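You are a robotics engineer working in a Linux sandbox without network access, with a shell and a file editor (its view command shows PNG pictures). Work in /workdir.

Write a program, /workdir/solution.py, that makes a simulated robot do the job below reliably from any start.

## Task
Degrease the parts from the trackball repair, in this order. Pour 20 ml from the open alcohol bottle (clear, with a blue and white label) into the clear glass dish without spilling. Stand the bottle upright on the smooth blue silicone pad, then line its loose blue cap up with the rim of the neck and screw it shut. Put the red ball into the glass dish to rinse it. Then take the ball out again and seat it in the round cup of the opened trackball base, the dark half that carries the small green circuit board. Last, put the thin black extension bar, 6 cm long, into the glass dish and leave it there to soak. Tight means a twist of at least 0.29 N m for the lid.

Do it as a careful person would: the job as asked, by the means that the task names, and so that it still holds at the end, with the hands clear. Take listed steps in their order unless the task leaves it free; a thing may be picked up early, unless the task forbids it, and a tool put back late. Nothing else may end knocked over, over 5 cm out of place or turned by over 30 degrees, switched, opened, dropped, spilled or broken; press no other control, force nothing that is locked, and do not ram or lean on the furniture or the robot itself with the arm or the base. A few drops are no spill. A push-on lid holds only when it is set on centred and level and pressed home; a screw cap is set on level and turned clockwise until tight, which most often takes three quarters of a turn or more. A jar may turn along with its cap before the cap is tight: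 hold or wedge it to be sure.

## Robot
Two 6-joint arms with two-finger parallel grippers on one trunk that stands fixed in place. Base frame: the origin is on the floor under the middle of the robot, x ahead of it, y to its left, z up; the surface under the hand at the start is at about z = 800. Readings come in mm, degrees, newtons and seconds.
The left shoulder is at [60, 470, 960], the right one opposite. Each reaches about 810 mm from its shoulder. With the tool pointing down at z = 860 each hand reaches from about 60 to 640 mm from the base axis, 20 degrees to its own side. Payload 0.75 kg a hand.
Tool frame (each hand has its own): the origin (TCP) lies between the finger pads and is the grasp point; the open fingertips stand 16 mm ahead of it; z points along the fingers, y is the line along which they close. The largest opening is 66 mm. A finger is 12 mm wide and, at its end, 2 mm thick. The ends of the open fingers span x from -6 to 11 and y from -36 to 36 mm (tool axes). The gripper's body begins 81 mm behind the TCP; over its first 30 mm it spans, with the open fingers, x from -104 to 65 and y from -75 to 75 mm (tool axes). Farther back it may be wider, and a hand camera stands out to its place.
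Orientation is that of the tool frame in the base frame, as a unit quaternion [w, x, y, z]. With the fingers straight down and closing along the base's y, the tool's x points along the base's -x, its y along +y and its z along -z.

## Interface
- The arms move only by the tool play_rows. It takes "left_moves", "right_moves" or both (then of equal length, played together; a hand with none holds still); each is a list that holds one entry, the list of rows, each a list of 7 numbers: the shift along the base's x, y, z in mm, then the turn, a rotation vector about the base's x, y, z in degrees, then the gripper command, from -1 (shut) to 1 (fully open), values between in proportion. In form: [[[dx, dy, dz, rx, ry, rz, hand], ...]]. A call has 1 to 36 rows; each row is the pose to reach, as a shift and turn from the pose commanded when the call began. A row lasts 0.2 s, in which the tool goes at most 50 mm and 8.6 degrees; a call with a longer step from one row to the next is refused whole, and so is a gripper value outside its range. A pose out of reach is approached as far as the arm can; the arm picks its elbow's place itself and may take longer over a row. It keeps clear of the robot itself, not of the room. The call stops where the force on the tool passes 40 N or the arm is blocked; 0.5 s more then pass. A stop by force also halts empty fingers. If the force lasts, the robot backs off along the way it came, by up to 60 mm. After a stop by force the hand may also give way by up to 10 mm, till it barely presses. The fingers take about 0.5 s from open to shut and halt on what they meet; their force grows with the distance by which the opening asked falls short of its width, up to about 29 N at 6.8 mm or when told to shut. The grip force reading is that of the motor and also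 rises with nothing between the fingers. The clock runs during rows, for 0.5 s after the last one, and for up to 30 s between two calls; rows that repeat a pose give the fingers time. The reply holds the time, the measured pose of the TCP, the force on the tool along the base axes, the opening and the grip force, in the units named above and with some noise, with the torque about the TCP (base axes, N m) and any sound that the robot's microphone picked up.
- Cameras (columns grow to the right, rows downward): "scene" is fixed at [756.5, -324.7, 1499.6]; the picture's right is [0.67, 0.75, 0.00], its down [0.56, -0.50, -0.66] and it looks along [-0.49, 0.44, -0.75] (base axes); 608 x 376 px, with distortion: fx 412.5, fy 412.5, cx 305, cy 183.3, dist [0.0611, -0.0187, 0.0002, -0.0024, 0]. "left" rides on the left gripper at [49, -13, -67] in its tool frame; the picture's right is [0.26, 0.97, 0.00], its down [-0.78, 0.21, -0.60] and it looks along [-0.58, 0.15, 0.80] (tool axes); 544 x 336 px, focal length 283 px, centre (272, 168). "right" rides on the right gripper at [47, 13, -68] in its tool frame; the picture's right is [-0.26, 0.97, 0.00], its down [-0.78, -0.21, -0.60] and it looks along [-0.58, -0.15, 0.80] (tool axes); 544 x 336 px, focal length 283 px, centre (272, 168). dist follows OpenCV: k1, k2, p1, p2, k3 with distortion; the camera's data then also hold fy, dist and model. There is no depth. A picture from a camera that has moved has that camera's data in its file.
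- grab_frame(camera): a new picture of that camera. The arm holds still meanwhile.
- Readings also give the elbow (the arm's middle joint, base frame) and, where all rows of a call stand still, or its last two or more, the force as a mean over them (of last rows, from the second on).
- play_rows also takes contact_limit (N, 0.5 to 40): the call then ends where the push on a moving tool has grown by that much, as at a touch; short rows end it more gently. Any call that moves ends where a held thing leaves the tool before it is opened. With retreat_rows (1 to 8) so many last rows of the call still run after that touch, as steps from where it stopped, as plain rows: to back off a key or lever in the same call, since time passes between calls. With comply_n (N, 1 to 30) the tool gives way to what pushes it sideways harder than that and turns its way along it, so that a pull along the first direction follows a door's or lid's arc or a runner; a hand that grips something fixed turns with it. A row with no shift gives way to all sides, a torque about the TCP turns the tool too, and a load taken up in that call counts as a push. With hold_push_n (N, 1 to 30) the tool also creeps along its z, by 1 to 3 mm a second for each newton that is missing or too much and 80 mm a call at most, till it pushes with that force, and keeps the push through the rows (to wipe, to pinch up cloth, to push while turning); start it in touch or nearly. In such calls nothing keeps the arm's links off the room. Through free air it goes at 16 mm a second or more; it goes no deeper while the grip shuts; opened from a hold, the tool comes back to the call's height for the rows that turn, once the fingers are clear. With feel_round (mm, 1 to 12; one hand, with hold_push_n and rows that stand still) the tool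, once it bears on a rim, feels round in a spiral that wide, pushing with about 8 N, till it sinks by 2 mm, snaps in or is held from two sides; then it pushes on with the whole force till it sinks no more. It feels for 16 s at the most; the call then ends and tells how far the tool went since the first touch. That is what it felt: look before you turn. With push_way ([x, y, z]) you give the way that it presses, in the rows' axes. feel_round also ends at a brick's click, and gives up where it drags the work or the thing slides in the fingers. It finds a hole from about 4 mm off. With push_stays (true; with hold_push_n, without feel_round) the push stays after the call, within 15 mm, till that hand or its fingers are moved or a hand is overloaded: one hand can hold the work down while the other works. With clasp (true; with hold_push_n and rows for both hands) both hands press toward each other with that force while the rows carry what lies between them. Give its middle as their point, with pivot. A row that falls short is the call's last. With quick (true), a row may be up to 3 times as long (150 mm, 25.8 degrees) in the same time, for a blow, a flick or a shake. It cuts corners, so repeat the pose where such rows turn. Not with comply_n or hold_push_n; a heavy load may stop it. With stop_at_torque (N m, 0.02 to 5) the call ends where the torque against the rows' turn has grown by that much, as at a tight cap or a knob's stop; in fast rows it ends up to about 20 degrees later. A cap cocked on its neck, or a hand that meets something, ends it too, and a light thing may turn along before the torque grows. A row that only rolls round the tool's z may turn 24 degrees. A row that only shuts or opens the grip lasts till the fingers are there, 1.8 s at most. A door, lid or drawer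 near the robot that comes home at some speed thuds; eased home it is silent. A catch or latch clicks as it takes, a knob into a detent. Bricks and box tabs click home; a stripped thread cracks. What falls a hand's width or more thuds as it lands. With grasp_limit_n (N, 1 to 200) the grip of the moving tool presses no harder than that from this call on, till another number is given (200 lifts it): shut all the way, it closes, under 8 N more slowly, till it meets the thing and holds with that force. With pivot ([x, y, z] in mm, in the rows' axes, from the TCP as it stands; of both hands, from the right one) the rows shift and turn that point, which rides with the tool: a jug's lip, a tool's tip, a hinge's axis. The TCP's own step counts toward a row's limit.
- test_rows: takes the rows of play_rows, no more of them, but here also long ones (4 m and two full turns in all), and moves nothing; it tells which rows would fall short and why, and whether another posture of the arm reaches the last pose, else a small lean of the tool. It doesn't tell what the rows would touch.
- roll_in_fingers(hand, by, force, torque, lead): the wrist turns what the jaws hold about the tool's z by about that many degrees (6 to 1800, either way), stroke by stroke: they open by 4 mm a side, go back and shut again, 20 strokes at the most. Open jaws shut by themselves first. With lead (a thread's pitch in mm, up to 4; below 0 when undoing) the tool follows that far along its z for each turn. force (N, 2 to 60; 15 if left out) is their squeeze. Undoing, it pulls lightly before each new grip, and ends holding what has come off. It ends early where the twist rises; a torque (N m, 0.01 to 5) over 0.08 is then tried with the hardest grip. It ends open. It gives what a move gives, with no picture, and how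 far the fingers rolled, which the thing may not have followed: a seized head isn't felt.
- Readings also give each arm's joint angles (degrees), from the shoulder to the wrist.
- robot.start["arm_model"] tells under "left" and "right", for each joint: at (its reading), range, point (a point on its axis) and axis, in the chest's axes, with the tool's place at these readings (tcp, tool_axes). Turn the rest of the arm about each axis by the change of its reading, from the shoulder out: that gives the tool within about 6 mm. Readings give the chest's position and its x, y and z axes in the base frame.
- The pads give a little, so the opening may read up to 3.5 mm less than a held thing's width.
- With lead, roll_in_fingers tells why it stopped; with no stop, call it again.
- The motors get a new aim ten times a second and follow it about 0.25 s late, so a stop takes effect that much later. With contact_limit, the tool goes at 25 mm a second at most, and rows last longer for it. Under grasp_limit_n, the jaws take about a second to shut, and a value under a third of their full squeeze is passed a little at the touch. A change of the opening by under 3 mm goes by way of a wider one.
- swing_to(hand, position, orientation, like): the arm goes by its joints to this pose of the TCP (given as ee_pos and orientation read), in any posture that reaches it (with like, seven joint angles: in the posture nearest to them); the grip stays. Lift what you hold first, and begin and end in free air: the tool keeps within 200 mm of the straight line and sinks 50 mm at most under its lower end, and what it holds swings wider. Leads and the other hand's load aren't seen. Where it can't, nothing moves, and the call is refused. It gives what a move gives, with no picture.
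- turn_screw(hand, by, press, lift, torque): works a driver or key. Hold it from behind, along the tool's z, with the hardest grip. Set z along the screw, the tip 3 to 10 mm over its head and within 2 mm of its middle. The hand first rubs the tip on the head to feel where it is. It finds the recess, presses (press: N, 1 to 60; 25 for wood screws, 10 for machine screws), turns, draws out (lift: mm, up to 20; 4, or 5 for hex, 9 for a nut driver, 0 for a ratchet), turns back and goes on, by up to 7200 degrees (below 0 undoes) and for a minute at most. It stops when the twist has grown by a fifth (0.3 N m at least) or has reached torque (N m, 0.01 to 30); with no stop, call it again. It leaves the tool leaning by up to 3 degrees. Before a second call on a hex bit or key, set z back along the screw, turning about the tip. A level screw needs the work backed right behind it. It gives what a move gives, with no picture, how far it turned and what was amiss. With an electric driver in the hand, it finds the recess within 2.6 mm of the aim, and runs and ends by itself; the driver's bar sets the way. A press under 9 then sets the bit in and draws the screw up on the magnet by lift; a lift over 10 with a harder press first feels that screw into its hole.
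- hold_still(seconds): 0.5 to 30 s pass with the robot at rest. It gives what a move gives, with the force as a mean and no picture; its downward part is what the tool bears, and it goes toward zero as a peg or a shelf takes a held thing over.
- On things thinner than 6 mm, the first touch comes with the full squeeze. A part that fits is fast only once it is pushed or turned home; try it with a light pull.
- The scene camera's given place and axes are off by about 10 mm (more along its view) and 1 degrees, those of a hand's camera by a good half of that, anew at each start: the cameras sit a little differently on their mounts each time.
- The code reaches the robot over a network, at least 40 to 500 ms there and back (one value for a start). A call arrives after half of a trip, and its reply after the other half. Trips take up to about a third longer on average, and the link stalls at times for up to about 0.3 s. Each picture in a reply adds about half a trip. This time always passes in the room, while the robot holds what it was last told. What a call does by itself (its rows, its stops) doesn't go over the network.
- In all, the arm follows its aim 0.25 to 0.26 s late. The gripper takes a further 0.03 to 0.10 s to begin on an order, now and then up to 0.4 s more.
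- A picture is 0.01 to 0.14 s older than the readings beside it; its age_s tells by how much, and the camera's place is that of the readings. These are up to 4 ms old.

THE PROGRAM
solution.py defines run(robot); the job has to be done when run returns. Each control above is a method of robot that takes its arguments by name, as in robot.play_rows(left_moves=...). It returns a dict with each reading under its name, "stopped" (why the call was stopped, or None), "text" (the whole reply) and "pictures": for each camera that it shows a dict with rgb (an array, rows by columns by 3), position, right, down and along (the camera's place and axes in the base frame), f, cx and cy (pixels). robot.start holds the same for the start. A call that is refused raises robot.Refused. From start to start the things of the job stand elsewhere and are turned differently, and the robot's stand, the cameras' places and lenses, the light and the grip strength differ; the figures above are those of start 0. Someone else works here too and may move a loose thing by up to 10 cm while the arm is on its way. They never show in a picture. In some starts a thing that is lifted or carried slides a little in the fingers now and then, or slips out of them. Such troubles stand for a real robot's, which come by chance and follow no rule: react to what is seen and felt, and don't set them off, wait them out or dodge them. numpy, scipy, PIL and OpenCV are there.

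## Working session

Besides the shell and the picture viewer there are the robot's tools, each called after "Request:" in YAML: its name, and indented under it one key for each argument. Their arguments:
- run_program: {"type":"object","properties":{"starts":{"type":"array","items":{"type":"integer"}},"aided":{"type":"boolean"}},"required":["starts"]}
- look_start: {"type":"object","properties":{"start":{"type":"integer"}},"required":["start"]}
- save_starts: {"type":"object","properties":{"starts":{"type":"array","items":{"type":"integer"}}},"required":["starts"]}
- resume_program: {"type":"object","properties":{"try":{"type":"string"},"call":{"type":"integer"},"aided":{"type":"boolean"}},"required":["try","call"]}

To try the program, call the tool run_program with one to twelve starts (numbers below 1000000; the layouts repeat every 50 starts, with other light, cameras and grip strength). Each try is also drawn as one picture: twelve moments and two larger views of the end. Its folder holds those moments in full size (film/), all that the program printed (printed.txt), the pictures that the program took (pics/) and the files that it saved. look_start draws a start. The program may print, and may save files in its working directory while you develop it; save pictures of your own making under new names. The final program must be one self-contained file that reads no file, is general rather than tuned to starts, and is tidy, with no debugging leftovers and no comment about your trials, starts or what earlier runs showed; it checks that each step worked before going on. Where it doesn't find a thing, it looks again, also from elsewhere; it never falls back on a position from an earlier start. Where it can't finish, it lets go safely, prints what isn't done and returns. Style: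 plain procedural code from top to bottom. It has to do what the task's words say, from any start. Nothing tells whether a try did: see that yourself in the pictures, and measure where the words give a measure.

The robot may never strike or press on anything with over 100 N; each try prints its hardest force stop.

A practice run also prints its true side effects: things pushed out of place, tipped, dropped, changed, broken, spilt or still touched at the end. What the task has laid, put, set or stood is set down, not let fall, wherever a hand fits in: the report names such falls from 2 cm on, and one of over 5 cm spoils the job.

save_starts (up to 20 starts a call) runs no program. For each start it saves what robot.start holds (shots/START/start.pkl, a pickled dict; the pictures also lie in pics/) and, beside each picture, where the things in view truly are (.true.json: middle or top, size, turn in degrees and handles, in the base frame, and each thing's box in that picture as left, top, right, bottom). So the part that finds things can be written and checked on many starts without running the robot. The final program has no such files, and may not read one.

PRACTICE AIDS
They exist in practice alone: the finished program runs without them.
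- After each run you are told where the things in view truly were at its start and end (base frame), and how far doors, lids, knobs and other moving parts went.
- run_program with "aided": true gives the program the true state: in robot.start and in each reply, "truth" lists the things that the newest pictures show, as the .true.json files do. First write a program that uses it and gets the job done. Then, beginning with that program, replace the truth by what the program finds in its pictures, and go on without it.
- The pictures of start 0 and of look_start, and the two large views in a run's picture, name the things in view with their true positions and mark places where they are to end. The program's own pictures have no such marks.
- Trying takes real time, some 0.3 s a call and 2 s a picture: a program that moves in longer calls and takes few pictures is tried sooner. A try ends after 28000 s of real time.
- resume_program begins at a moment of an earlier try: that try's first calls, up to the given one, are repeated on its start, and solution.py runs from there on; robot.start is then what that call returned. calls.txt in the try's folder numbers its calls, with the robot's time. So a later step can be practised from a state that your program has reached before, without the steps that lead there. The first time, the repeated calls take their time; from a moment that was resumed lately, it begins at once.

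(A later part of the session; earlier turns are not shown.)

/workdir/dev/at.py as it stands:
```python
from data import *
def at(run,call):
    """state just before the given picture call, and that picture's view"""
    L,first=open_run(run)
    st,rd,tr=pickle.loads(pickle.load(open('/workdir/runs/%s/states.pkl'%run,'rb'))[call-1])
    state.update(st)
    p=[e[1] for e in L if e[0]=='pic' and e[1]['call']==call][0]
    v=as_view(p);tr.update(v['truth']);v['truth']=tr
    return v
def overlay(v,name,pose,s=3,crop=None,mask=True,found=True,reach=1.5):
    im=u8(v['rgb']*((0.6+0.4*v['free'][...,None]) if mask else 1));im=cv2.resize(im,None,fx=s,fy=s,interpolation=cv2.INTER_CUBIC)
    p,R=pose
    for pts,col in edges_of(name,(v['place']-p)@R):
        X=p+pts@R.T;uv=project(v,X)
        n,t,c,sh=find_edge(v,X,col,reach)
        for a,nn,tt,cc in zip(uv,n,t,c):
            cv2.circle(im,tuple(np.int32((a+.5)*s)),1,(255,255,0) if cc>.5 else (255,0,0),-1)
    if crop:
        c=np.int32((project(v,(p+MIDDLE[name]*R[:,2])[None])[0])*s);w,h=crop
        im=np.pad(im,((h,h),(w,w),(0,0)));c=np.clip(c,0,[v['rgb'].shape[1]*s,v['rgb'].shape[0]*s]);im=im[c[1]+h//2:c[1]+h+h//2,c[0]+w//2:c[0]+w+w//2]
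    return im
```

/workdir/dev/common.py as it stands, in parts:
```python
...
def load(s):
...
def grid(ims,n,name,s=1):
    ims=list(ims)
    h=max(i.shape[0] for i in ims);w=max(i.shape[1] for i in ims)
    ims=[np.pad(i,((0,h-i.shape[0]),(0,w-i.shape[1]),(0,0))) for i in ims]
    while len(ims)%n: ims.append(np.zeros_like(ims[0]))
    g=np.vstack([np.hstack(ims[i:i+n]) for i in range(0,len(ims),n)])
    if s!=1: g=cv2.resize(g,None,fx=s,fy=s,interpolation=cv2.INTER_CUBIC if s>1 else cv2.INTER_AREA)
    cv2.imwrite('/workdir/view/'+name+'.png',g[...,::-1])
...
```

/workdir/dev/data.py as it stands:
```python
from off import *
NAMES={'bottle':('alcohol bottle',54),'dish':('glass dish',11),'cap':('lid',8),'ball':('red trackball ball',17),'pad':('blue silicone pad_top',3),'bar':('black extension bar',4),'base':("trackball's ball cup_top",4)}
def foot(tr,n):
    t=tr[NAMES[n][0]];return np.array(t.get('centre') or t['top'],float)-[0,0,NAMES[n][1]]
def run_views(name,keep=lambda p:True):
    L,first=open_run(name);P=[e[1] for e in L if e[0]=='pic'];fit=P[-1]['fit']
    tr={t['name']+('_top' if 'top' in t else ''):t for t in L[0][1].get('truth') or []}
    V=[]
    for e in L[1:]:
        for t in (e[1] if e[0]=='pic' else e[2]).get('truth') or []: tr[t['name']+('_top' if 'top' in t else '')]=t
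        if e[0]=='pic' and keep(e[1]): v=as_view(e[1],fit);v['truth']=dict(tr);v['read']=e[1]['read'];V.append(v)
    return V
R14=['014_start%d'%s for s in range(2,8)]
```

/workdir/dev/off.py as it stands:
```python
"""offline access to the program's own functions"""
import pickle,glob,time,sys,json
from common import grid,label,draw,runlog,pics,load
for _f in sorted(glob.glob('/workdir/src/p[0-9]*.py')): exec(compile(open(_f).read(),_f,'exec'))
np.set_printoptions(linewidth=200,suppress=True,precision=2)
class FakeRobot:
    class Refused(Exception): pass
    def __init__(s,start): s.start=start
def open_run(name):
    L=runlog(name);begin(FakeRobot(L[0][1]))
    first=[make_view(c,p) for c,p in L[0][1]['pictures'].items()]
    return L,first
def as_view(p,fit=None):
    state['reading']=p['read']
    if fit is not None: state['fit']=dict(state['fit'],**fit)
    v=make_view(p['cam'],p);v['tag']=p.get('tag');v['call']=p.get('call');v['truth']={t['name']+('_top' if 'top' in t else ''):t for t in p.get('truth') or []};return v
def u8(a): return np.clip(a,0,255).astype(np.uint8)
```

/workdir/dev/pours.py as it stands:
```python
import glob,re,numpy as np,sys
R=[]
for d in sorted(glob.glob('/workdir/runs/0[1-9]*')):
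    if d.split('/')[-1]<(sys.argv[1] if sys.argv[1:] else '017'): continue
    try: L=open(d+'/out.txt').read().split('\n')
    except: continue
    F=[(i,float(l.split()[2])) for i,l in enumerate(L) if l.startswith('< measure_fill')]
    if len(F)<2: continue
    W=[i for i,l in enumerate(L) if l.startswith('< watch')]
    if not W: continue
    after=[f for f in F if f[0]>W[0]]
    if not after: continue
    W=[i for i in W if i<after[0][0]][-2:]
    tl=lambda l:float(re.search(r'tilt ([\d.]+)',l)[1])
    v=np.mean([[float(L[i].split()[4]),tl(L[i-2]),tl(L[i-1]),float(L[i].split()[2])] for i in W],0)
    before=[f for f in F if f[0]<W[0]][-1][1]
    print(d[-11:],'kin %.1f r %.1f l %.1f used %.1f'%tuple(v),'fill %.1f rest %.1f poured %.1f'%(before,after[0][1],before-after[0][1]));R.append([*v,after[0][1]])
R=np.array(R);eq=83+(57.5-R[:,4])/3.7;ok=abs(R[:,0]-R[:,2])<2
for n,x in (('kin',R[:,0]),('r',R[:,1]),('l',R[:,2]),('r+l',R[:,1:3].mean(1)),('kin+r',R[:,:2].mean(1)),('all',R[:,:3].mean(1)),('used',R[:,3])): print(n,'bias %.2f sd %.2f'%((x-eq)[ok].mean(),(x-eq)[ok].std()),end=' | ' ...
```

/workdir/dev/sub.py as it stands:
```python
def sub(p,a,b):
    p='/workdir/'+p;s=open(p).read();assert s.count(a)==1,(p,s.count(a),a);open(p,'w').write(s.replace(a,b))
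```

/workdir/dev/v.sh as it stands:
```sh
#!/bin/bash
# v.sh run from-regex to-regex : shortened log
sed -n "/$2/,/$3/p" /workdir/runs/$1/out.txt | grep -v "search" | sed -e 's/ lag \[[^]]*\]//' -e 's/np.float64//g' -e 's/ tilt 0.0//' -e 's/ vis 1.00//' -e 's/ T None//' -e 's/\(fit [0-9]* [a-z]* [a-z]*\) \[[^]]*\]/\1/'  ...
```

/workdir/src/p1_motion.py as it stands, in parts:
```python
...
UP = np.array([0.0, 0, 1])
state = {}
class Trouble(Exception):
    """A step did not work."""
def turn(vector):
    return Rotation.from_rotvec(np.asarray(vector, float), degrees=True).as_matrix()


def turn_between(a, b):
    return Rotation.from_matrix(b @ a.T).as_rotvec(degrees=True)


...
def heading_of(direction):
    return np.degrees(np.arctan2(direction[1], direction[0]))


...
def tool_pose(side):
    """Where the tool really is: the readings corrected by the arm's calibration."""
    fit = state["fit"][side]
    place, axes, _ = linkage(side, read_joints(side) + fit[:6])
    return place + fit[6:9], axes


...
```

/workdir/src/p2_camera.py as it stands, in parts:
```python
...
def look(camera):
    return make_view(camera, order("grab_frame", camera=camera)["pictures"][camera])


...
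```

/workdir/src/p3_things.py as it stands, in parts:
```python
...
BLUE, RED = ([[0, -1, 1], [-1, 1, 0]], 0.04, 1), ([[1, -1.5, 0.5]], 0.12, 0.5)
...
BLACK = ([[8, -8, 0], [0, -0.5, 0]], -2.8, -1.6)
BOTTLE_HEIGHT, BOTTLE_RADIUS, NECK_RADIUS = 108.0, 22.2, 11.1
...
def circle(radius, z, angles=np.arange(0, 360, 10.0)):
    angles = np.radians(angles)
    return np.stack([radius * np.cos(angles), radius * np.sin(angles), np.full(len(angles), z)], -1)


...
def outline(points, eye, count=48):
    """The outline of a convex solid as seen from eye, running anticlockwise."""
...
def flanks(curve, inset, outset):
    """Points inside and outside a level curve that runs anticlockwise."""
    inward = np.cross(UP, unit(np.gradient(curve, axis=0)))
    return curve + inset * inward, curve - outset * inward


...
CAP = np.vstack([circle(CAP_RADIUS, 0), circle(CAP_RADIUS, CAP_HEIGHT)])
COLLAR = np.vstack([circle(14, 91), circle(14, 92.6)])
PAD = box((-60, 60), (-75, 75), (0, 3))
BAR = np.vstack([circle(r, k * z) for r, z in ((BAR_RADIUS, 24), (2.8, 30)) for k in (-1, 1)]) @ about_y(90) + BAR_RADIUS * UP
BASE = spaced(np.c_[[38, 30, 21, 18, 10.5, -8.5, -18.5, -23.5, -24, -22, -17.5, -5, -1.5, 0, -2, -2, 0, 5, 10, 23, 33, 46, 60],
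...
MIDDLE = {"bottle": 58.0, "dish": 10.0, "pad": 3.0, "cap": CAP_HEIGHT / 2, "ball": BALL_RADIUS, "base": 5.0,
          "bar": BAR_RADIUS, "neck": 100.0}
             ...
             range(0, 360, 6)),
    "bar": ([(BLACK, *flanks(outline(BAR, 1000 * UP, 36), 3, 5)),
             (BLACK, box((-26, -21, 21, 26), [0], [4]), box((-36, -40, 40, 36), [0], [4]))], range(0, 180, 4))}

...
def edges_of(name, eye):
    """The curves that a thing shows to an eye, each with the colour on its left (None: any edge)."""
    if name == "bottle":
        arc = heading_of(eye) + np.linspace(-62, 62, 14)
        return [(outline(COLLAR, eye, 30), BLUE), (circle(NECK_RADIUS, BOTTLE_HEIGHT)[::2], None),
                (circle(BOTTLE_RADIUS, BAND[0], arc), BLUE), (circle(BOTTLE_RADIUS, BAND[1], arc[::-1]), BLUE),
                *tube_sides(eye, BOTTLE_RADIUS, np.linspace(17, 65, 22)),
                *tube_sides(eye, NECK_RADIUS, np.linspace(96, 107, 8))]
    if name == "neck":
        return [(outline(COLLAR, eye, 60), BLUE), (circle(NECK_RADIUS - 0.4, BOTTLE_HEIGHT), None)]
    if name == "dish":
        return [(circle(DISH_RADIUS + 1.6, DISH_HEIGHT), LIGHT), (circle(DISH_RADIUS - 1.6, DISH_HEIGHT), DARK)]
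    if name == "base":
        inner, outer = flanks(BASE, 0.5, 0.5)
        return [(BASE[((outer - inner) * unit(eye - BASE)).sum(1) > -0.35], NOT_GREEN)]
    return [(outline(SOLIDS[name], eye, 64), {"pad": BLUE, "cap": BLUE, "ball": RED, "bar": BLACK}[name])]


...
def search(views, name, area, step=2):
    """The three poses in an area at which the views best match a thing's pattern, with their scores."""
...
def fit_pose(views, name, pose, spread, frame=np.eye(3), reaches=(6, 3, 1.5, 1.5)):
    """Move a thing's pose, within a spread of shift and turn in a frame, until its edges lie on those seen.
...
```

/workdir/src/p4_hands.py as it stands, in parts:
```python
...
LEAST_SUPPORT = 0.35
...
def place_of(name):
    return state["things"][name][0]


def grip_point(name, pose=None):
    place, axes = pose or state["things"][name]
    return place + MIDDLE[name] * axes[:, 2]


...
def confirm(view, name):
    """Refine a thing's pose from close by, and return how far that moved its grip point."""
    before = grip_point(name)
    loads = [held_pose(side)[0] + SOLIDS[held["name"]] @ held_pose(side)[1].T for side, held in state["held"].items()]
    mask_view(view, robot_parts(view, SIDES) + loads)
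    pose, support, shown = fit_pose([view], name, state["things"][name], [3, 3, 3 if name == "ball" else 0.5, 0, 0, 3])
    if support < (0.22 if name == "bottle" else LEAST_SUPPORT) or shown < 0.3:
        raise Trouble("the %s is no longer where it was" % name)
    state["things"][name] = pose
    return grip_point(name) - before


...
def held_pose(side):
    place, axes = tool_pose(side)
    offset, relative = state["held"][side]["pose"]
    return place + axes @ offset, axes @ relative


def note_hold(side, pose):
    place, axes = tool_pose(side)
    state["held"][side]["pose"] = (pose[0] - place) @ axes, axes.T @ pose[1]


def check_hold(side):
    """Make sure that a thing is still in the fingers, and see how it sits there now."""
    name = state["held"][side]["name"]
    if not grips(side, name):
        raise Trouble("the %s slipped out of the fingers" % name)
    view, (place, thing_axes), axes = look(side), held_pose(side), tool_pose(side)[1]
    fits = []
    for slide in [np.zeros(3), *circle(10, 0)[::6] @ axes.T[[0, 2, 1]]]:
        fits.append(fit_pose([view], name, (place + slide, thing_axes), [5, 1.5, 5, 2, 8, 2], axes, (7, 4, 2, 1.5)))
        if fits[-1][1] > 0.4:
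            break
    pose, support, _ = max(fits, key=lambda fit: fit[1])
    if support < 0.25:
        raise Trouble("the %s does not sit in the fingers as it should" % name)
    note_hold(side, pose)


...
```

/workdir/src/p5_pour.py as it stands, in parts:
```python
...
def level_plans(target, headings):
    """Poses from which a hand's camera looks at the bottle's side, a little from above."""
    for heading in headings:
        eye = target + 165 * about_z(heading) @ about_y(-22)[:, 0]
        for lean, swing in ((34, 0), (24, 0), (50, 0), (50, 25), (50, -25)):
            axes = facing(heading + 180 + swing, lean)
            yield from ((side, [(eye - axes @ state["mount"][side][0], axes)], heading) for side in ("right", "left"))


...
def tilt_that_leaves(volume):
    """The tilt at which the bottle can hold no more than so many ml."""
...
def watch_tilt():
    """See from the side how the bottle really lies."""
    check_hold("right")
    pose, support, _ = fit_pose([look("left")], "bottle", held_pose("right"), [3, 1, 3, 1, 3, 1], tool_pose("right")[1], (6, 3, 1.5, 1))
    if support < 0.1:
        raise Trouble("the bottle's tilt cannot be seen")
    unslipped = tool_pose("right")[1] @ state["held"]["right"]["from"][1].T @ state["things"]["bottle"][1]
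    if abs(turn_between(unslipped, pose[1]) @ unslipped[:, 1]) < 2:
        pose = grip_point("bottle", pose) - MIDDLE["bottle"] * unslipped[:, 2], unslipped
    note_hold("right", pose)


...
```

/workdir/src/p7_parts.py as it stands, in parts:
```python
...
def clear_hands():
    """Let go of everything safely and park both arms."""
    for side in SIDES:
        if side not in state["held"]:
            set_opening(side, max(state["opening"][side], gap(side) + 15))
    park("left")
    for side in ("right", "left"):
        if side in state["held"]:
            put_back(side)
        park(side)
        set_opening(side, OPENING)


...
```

View /workdir/view/a.png

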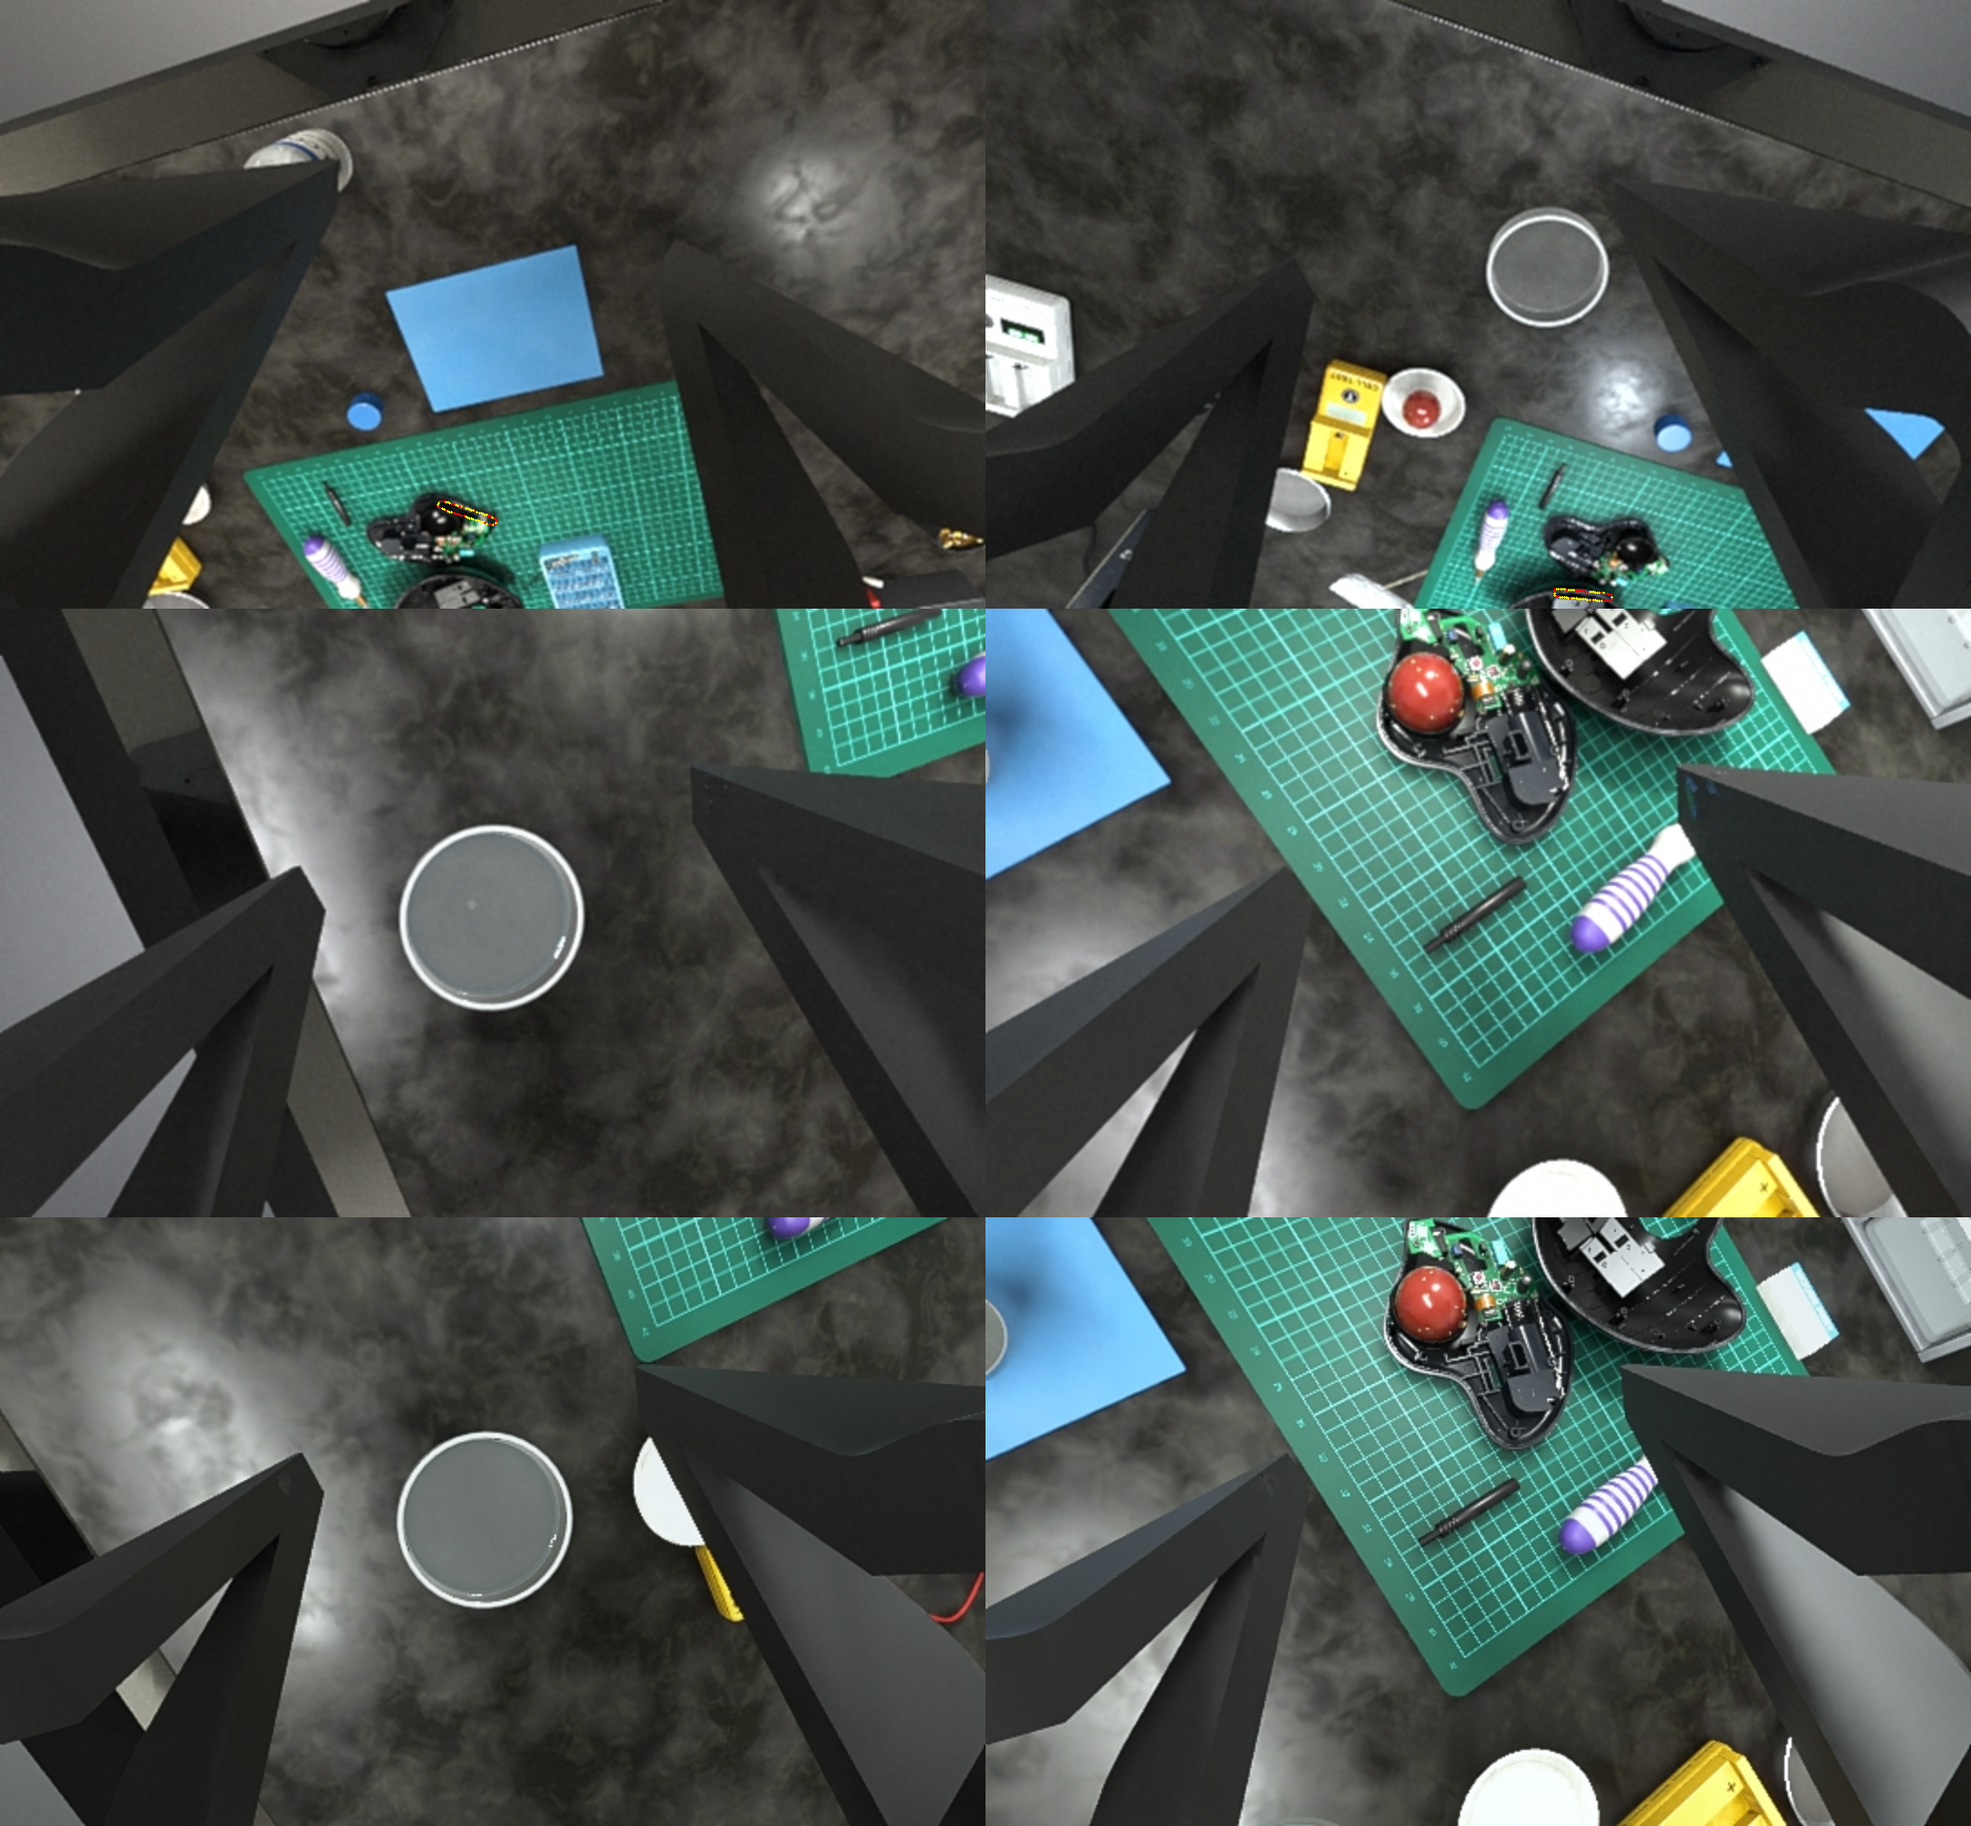

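```bash
cd /workdir/dev && cat > t.py <<'E'
from at import *
ims=[]
for d in sorted(glob.glob('/workdir/runs/0[12]*')):
    r=d.split('/')[-1]
    if r<'019' or 'done.' not in open(d+'/printed.txt').read(): continue
    L,_=open_run(r);P=[e[1] for e in L if e[0]=='pic']
    for p in P[-2:]:
        v=at(r,p['call']);c=place_of('dish')
        C=search([v],'bar',(c[:2]-140,c[:2]+140))
        q,sup,sh=fit_pose([v],'bar',C[0][1],np.array([8,8,1,0,0,8]));print(r,np.array([x[0] for x in C]),'%.2f %.2f'%(sup,sh),q[0]-c,q[0]-place_of('bar'))
        ims.append(overlay(v,'bar',q,s=1,crop=(272,200),mask=False))
grid(ims,4,'a')
E
python3 t.py
```

```text
019_start8 [0.9  0.86 0.82] 0.25 1.00 [127.62 106.57   2.63] [126.37 106.21  -3.78]
019_start8 [1.   0.84 0.81] 0.73 1.00 [1.76 5.17 2.77] [ 0.5   4.81 -3.64]
019_start9 [0.59 0.47 0.29] 0.11 1.00 [ 137.03 -140.29    3.16] [ 137.09 -140.23   -0.76]
019_start9 [0.95 0.89 0.81] 0.69 1.00 [-5.38  2.8   3.46] [-5.31  2.87 -0.47]
020_start10 [0.78 0.71 0.67] 0.56 0.86 [-6.38 22.66  4.31] [-7.42 21.76 -3.  ]
020_start10 [0.99 0.79 0.79] 0.75 1.00 [-1.92  1.24  3.5 ] [-2.96  0.34 -3.82]
020_start11 [0.87 0.79 0.72] 0.52 1.00 [-10.32  22.4    4.11] [-10.12  21.51  -1.41]
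020_start11 [0.98 0.82 0.8 ] 0.73 1.00 [1.14 1.84 2.93] [ 1.34  0.95 -2.59]
020_start12 [0.87 0.82 0.75] 0.28 1.00 [  75.36 -122.28    3.08] [  74.29 -123.65   -3.29]
020_start12 [0.99 0.79 0.78] 0.77 1.00 [2.95 1.41 3.06] [ 1.88  0.03 -3.31]
020_start18 [0.86 0.79 0.76] 0.86 1.00 [-1.68 -0.19  3.7 ] [-0.57 -1.68  0.19]
020_start18 [0.99 0.78 0.77] 0.72 1.00 [-2.82 -0.59  2.93] [-1.71 -2.08 -0.58]
020_start3 [0.84 0.84 0.79] 0.35 1.00 [ 92.94 -82.3    2.86] [ 92.84 -83.99  -3.96]
020_start3 [0.98 0.82 0.75] 0.91 1.00 [2.26 0.15 2.97] [ 2.16 -1.54 -3.85]
```

View /workdir/view/a.png

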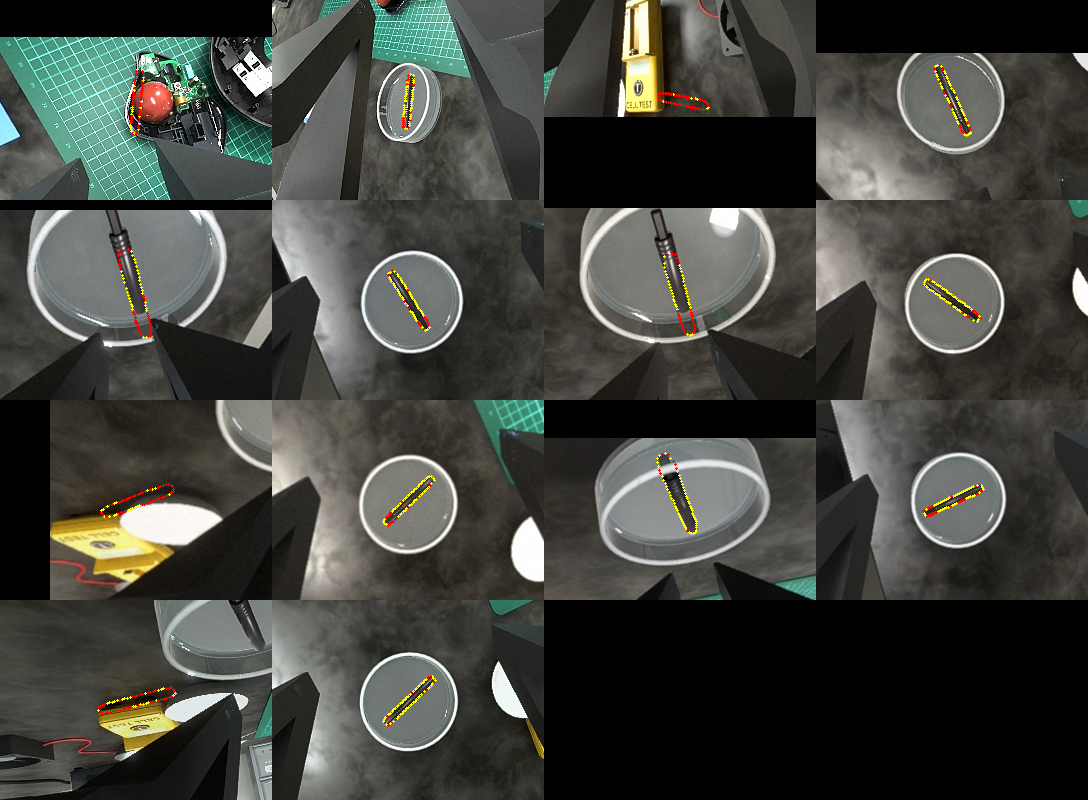

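```bash
cd /workdir/dev && cat > t.py <<'E'
from at import *
import off
HEEL=np.vstack([circle(18.5,0),circle(20.8,1.5),circle(21.7,4),circle(21.7,14)])
e0=off.edges_of
def heel(name,eye):
    o=outline(HEEL,eye,70);k=o[:,2].argmax();o=np.roll(o,-k,0)
    return e0(name,eye)+[(o[o[:,2]<13.5],None)]
R={}
for d in sorted(glob.glob('/workdir/runs/020*')):
    r=d.split('/')[-1]
    calls=[(int(l.split()[1]),l.split()[3]) for l in open(d+'/out.txt') if l.startswith('  fit') and l.split()[2]=='bottle'][:40]
    L,_=open_run(r);S=pickle.load(open(d+'/states.pkl','rb'));P={e[1]['call']:e[1] for e in L if e[0]=='pic'}
    for c,cam in calls:
        if c not in P: continue
        st,rd,tr=pickle.loads(S[c]);state.update(st);v=as_view(P[c])
        held='right' in st['held']
        if held and v['tag']=='watch_tilt' and cam=='l': kind='obs'
        else: kind='held' if held else v['tag']
        pose=held_pose('right') if held else st['things']['bottle']
        o=[]
        for ed in (e0,heel):
            off.edges_of=ed
            p,sup,sh=fit_pose([v],'bottle',pose,*(([5,1.5,5,.5,8,.5],tool_pose('right')[1]) if held else ([3,3,.5,0,0,3],)))
            wrong=fit_pose([v],'bottle',(pose[0]+[25,30,0],pose[1]),[3,3,.5,0,0,3])[1]
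            o.append(np.r_[grip_point('bottle',p),np.degrees(np.arccos(min(1,p[1][2,2]))),sup,sh,wrong])
        R.setdefault(kind,[]).append(o)
for k,o in R.items():
    o=np.array(o);print(k,len(o),'diff',(o[:,1]-o[:,0])[:,:4].mean(0),(o[:,1]-o[:,0])[:,:4].std(0),'sup',np.percentile(o[:,0,4],[0,50]),np.percentile(o[:,1,4],[0,50]),'vis',o[:,:,5].min(0),'wrong',o[:,:,6].max(0))
E
python3 t.py
```

```text
measure_fill 46 diff [-0.01 -0.06  0.01 -0.  ] [0.3  0.34 0.1  0.  ] sup [0.42 0.64] [0.42 0.69] vis [0.12 0.09] wrong [0.29 0.33]
take_bottle 6 diff [-0.02 -0.09  0.06 -0.  ] [0.1  0.13 0.11 0.  ] sup [0.62 0.7 ] [0.69 0.73] vis [1. 1.] wrong [0.18 0.29]
grasp 22 diff [-0.   -0.04  0.01 -0.  ] [0.02 0.11 0.03 0.  ] sup [0.36 0.55] [0.36 0.55] vis [0.79 0.62] wrong [0.18 0.18]
held 63 diff [-0.   -0.01 -0.    0.  ] [0.05 0.06 0.07 0.17] sup [0.44 0.54] [0.44 0.55] vis [0.46 0.37] wrong [0.28 0.27]
obs 45 diff [ 0.59 -0.36 -0.23 -0.17] [0.49 0.68 0.31 0.19] sup [0.52 0.67] [0.64 0.73] vis [0.15 0.31] wrong [0.48 0.34]
stand_on_pad 5 diff [ 0.15  0.04 -0.03  0.  ] [0.18 0.17 0.1  0.  ] sup [0.52 0.59] [0.56 0.63] vis [1. 1.] wrong [0.13 0.17]
cap_on_bottle 23 diff [ 0.06 -0.1   0.03 -0.  ] [0.16 0.3  0.11 0.  ] sup [0.37 0.55] [0.41 0.57] vis [1. 1.] wrong [0.22 0.25]
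```

```bash
cd /workdir/dev && python3 - <<'E'
from sub import sub
sub('src/p3_things.py','''COLLAR = np.vstack([circle(14, 91), circle(14, 92.6)])
''','''COLLAR = np.vstack([circle(14, 91), circle(14, 92.6)])
HEEL = np.vstack([circle(18.5, 0), circle(20.8, 1.5), circle(21.7, 4), circle(21.7, 14)])
''')
sub('src/p3_things.py','''        arc = heading_of(eye) + np.linspace(-62, 62, 14)
        return [(outline(COLLAR, eye, 30), BLUE), (circle(NECK_RADIUS, BOTTLE_HEIGHT)[::2], None),
''','''        arc = heading_of(eye) + np.linspace(-62, 62, 14)
        heel = outline(HEEL, eye, 70)
        heel = np.roll(heel, -heel[:, 2].argmax(), 0)
        return [(outline(COLLAR, eye, 30), BLUE), (circle(NECK_RADIUS, BOTTLE_HEIGHT)[::2], None),
                (heel[heel[:, 2] < 13.5], None),
''')
sub('src/p3_things.py','''    "bar": ([(BLACK, *flanks(outline(BAR, 1000 * UP, 36), 3, 5)),
''','''    "bar": ([(BLACK, *flanks(outline(BAR, 1000 * UP, 36), 3, 5)), (BLACK, *flanks(outline(BAR, 1000 * UP, 20), 3, 12)),
''')
sub('src/p4_hands.py','support < (0.22 if name == "bottle" else LEAST_SUPPORT)','support < (0.27 if name == "bottle" else LEAST_SUPPORT)')
sub('src/p4_hands.py','[5, 1.5, 5, 2, 8, 2]','[5, 1.5, 5, 0.7, 8, 0.7]')
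sub('src/p5_pour.py','''            yield from ((side, [(eye - axes @ state["mount"][side][0], axes)], heading) for side in ("right", "left"))
''','''            for side in ("right", "left"):
                mount, mount_axes = state["mount"][side]
                x, y, z = (target - eye) @ axes @ mount_axes
                if abs(x) < 0.55 * z and -0.4 * z < y < 0.15 * z:
                    yield side, [(eye - axes @ mount, axes)], heading
''')
sub('src/p5_pour.py','''    """See from the side how the bottle really lies."""
    check_hold("right")
    pose, support, _ = fit_pose([look("left")], "bottle", held_pose("right"), [3, 1, 3, 1, 3, 1], tool_pose("right")[1], (6, 3, 1.5, 1))
    if support < 0.1:
        raise Trouble("the bottle's tilt cannot be seen")
    unslipped = tool_pose("right")[1] @ state["held"]["right"]["from"][1].T @ state["things"]["bottle"][1]
    if abs(turn_between(unslipped, pose[1]) @ unslipped[:, 1]) < 2:
        pose = grip_point("bottle", pose) - MIDDLE["bottle"] * unslipped[:, 2], unslipped
    note_hold("right", pose)
''','''    """See with both hands' cameras how far the bottle has turned in the fingers since it was gripped."""
    check_hold("right")
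    held, axes = held_pose("right"), tool_pose("right")[1]
    seen, support, _ = fit_pose([look("left")], "bottle", held, [3, 1, 3, 0.3, 4, 0.3], axes, (6, 3, 1.5, 1))
    if support < 0.2:
        raise Trouble("the bottle's tilt cannot be seen")
    gripped = axes @ state["held"]["right"]["from"][1].T @ state["things"]["bottle"][1]
    slip = (0.75 * turn_between(gripped, seen[1]) + 0.25 * turn_between(gripped, held[1])) @ axes[:, 1]
    slip *= np.clip(abs(slip) / 2, 0.35, 1)  # a small slip is mostly the pictures' error
    lying = turn(slip * axes[:, 1]) @ gripped
    note_hold("right", (grip_point("bottle", seen) - MIDDLE["bottle"] * lying[:, 2], lying))
''')
E
python3 det.py bar; python3 - <<'E'
import os;os.chdir('/workdir/dev')
import sys;sys.path.insert(0,'.')
import off
for h in (2.75,2.4,2.2,2.0,1.9): off.LIP_HEAD=h;print(h,off.tilt_that_leaves(58.5),off.tilt_that_leaves(56.3))
E
python3 pours.py
```

```text
014_start2 bar 5 7.0 [0.86 0.77 0.72] [4. 8. 0.] [ 478. -210.  803.]
014_start6 bar 5 6.6 [0.91 0.81 0.81] [6. 2. 0.] [488.  92. 803.]
014_start5 bar 5 6.9 [0.86 0.82 0.8 ] [10.  0.  0.] [494.  96. 803.]
014_start7 bar 5 6.0 [0.91 0.86 0.76] [-4.  2.  0.] [ 620. -142.  803.]
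bar t 0.19 seen 72 found 58 top 54 score [0.88 0.94 1.  ] sup [0.25 0.44 0.61]
     bad t5 0 left 0.88 0.64 1.00 [614.  68. 803.] vis 0.2
     bad t3 9 right 0.89 0.59 1.00 [660.  58. 803.] vis 1.0
2.75 83.20868395273763 83.75039868172065
2.4 82.87812103746869 83.42010777473709
2.2 82.68958582074255 83.23173981309091
2.0 82.50132934614668 83.04366314977608
1.9 82.40728751761444 82.9497326055356
/017_start5 kin 84.5 r 85.2 l 83.2 used 83.2 fill 78.8 rest 53.6 poured 25.2
/017_start8 kin 83.6 r 82.6 l 83.7 used 83.7 fill 77.7 rest 57.5 poured 20.2
/018_start5 kin 83.0 r 84.5 l 82.0 used 83.0 fill 78.8 rest 61.4 poured 17.5
/018_start8 kin 83.3 r 82.1 l 83.4 used 83.3 fill 77.7 rest 57.5 poured 20.2
/019_start5 kin 83.5 r 85.2 l 83.5 used 83.5 fill 78.0 rest 55.0 poured 23.0
/019_start8 kin 83.3 r 82.1 l 83.6 used 83.3 fill 77.7 rest 55.3 poured 22.4
/019_start9 kin 83.3 r 83.5 l 83.8 used 83.3 fill 78.8 rest 58.6 poured 20.2
020_start10 kin 83.4 r 84.3 l 83.8 used 83.4 fill 78.6 rest 53.9 poured 24.7
020_start11 kin 88.6 r 84.3 l 83.2 used 83.2 fill 78.0 rest 55.3 poured 22.7
020_start12 kin 83.2 r 84.5 l 83.3 used 83.2 fill 78.8 rest 55.0 poured 23.8
020_start18 kin 82.6 r 83.8 l 84.3 used 83.6 fill 78.8 rest 57.8 poured 21.1
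/020_start3 kin 83.2 r 82.6 l 83.3 used 83.2 fill 79.1 rest 58.1 poured 21.1
kin bias 0.13 sd 0.49 | r bias 0.45 sd 1.10 | l bias 0.24 sd 0.64 | r+l bias 0.35 sd 0.59 | kin+r bias 0.29 sd 0.65 | all bias 0.28 sd 0.47 | used bias 0.11 sd 0.58 | 
```

```bash
cd /workdir/dev && ./v.sh 020_start19 "pour" "zzz" 150 | grep -v "watch_tilt\|fit .* bottle [lr] .*tilt" | head -70
```

```text
> 47 108.3 pour
> 47 108.3 measure_fill
  fit 50 bottle r moved [1.0 0.2 -0.9] sup 0.77 err [-1.0 2.2 0.6] T 0
  fit 53 bottle r moved [0.8 0.2 -1.2] sup 0.68 err [-0.2 2.5 -0.6] T 0
< measure_fill 79.10875876930979
  fit 57 pad r moved [-1.4 1.3 -1.6] sup 0.95 err [-1.4 3.3 -1.6]
  fit 60 dish r moved [0.8 -0.2 -0.2] sup 0.75 err [-0.2 3.8 -0.2] T 0
> 60 162.0 take_bottle
  fit 63 bottle r moved [1.1 1.7 -1.3] sup 0.69 err [-1.1 2.2 0.2] T 0
> grasp right bottle lean 72 swing 30
  fit 66 bottle r moved [1.4 1.1 -0.9] sup 0.47 vis 0.79 err [0.3 3.2 -0.6] T 0
  fit 68 bottle r moved [0.0 0.3 -0.4] sup 0.44 vis 0.88 err [0.3 3.6 -1.0] T 0
  @ 70  right [351.9 -101.3 856.3] err [2.9 0.5 -2.0] [-0.3 -0.1 -0.2] q [34 29 127 123 57 -161] F [-7.4 -5.3 7.3] M [0.07 -0.01 -0.05] gap 41.0
    bottle[352 -104 854]/0/-132.0
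> 72 184.9 tip_out
  fit 75 dish l moved [0.5 -0.3 -0.1] sup 0.93 vis 0.79 err [0.3 3.5 -0.2] T 0
> 102 240.5 stand_bottle
  room 13.4 right choose stand_bottle
  @ 108  right [409.7 141.2 859.2] q [49 60 57 93 44 -114] F [-15.6 -17.3 6.8] M [-0.22 -0.18 -0.37] gap 41.0
< release bottle[412 138 857]/1/-119.0 -> bottle[412 138 857]/0/-119.0
> 111 257.4 measure_fill
  fit 114 bottle r moved [1.7 0.2 0.3] sup 0.75 err [-2.7 3.7 -1.2] T 0
  fit 117 bottle r moved [0.5 2.0 0.1] sup 0.43 vis 0.15 err [-2.3 5.7 -1.1] T 0
  TROUBLE 117 measure_fill the bottle is no longer where it was
  TROUBLE 117 pour the bottle is no longer where it was
> 117 269.5 clear_hands
> 123 280.6 pour
> 123 280.6 measure_fill
  fit 126 bottle r moved [0.0 0.1 0.2] sup 0.74 err [-2.7 3.8 -1.3] T 0
  fit 129 bottle r moved [0.2 2.7 0.2] sup 0.43 vis 0.15 err [-2.5 6.5 -1.1] T 0
  TROUBLE 129 measure_fill the bottle is no longer where it was
  TROUBLE 129 pour the bottle is no longer where it was
> 129 291.6 clear_hands
> 135 302.4 pour
> 135 302.4 measure_fill
  fit 138 bottle r moved [0.2 0.1 0.3] sup 0.72 err [-2.5 3.9 -1.2] T 0
  fit 141 bottle r moved [0.3 0.6 0.6] sup 0.57 vis 0.22 err [-2.2 4.5 -0.6] T 0
  TROUBLE 141 measure_fill the bottle is no longer where it was
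  TROUBLE 141 pour the bottle is no longer where it was
> 141 313.3 clear_hands
> 147 324.1 pour
> 147 324.1 measure_fill
  fit 150 bottle r moved [-0.1 -0.2 0.4] sup 0.70 err [-2.6 3.7 -1.1] T 0
  fit 153 bottle r moved [0.4 1.8 0.1] sup 0.52 vis 0.15 err [-2.2 5.4 -1.0] T 0
  TROUBLE 153 measure_fill the bottle is no longer where it was
  TROUBLE 153 pour the bottle is no longer where it was
> 153 335.1 clear_hands
> 159 345.9 pour
> 159 345.9 measure_fill
  fit 162 bottle r moved [0.1 -0.3 0.4] sup 0.76 err [-2.5 3.4 -1.1] T 0
  fit 165 bottle r moved [0.5 0.1 0.0] sup 0.44 vis 0.12 err [-2.0 3.5 -1.1] T 0
  TROUBLE 165 measure_fill the bottle is no longer where it was
  TROUBLE 165 pour the bottle is no longer where it was
> 165 356.8 clear_hands
```

```bash
cd /workdir/dev && cat > t.py <<'E'
from at import *
ims=[]
for r in ('020_start10','020_start18'):
    L,_=open_run(r);P=[e[1] for e in L if e[0]=='pic' and e[1]['tag']=='watch_tilt']
    for p in (P[3],P[5],P[9],P[15]):
        print(r,p['call'],p['read']['time_s'],[{k:v for k,v in t.items() if k not in('box','size')} for t in p['truth'] if t['name'] in('alcohol bottle',)])
        ims.append(cv2.resize(u8(p['rgb'])[70:270,150:450],None,fx=1.5,fy=1.5,interpolation=cv2.INTER_CUBIC))
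grid(ims,4,'a')
E
python3 t.py
```

```text
020_start10 80 196.9 [{'name': 'alcohol bottle', 'centre': [256.0, -144.0, 866.0], 'yaw': 95.0, 'tilt': 74, 'foot_top_z': [822.0, 910.0]}]
020_start10 83 200.5 [{'name': 'alcohol bottle', 'centre': [257.0, -145.0, 861.0], 'yaw': 102.0, 'tilt': 81, 'foot_top_z': [822.0, 900.0]}]
020_start10 90 211.3 [{'name': 'alcohol bottle', 'centre': [258.0, -145.0, 858.0], 'yaw': 106.0, 'tilt': 84, 'foot_top_z': [822.0, 895.0]}]
020_start10 99 223.3 [{'name': 'alcohol bottle', 'centre': [258.0, -145.0, 858.0], 'yaw': 106.0, 'tilt': 84, 'foot_top_z': [821.0, 895.0]}]Traceback (most recent call last):
  File "/workdir/dev/t.py", line 5, in <module>
    for p in (P[3],P[5],P[9],P[15]):
                             ~^^^^
IndexError: list index out of range
```

View /workdir/view/a.png

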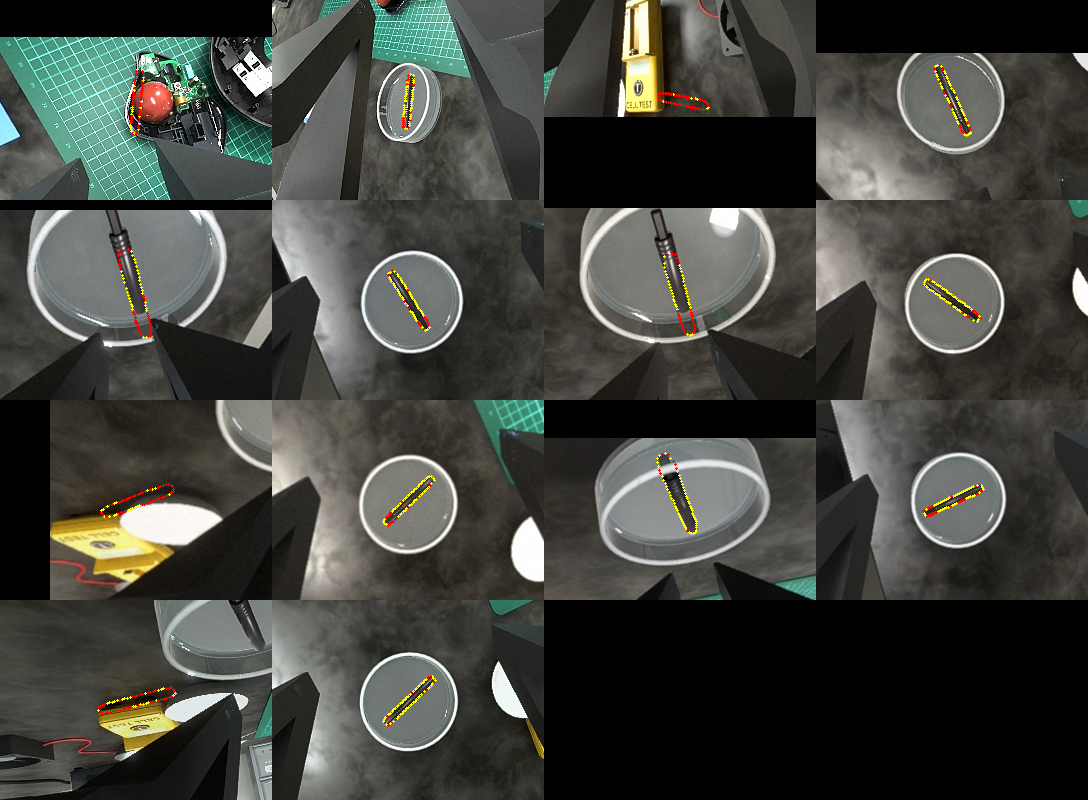

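```bash
cd /workdir/dev && sed -i "s/P\[15\]/P[-1]/; s/020_start18/020_start12/; /print/d" t.py && python3 t.py && echo ok
```

```text
ok
```

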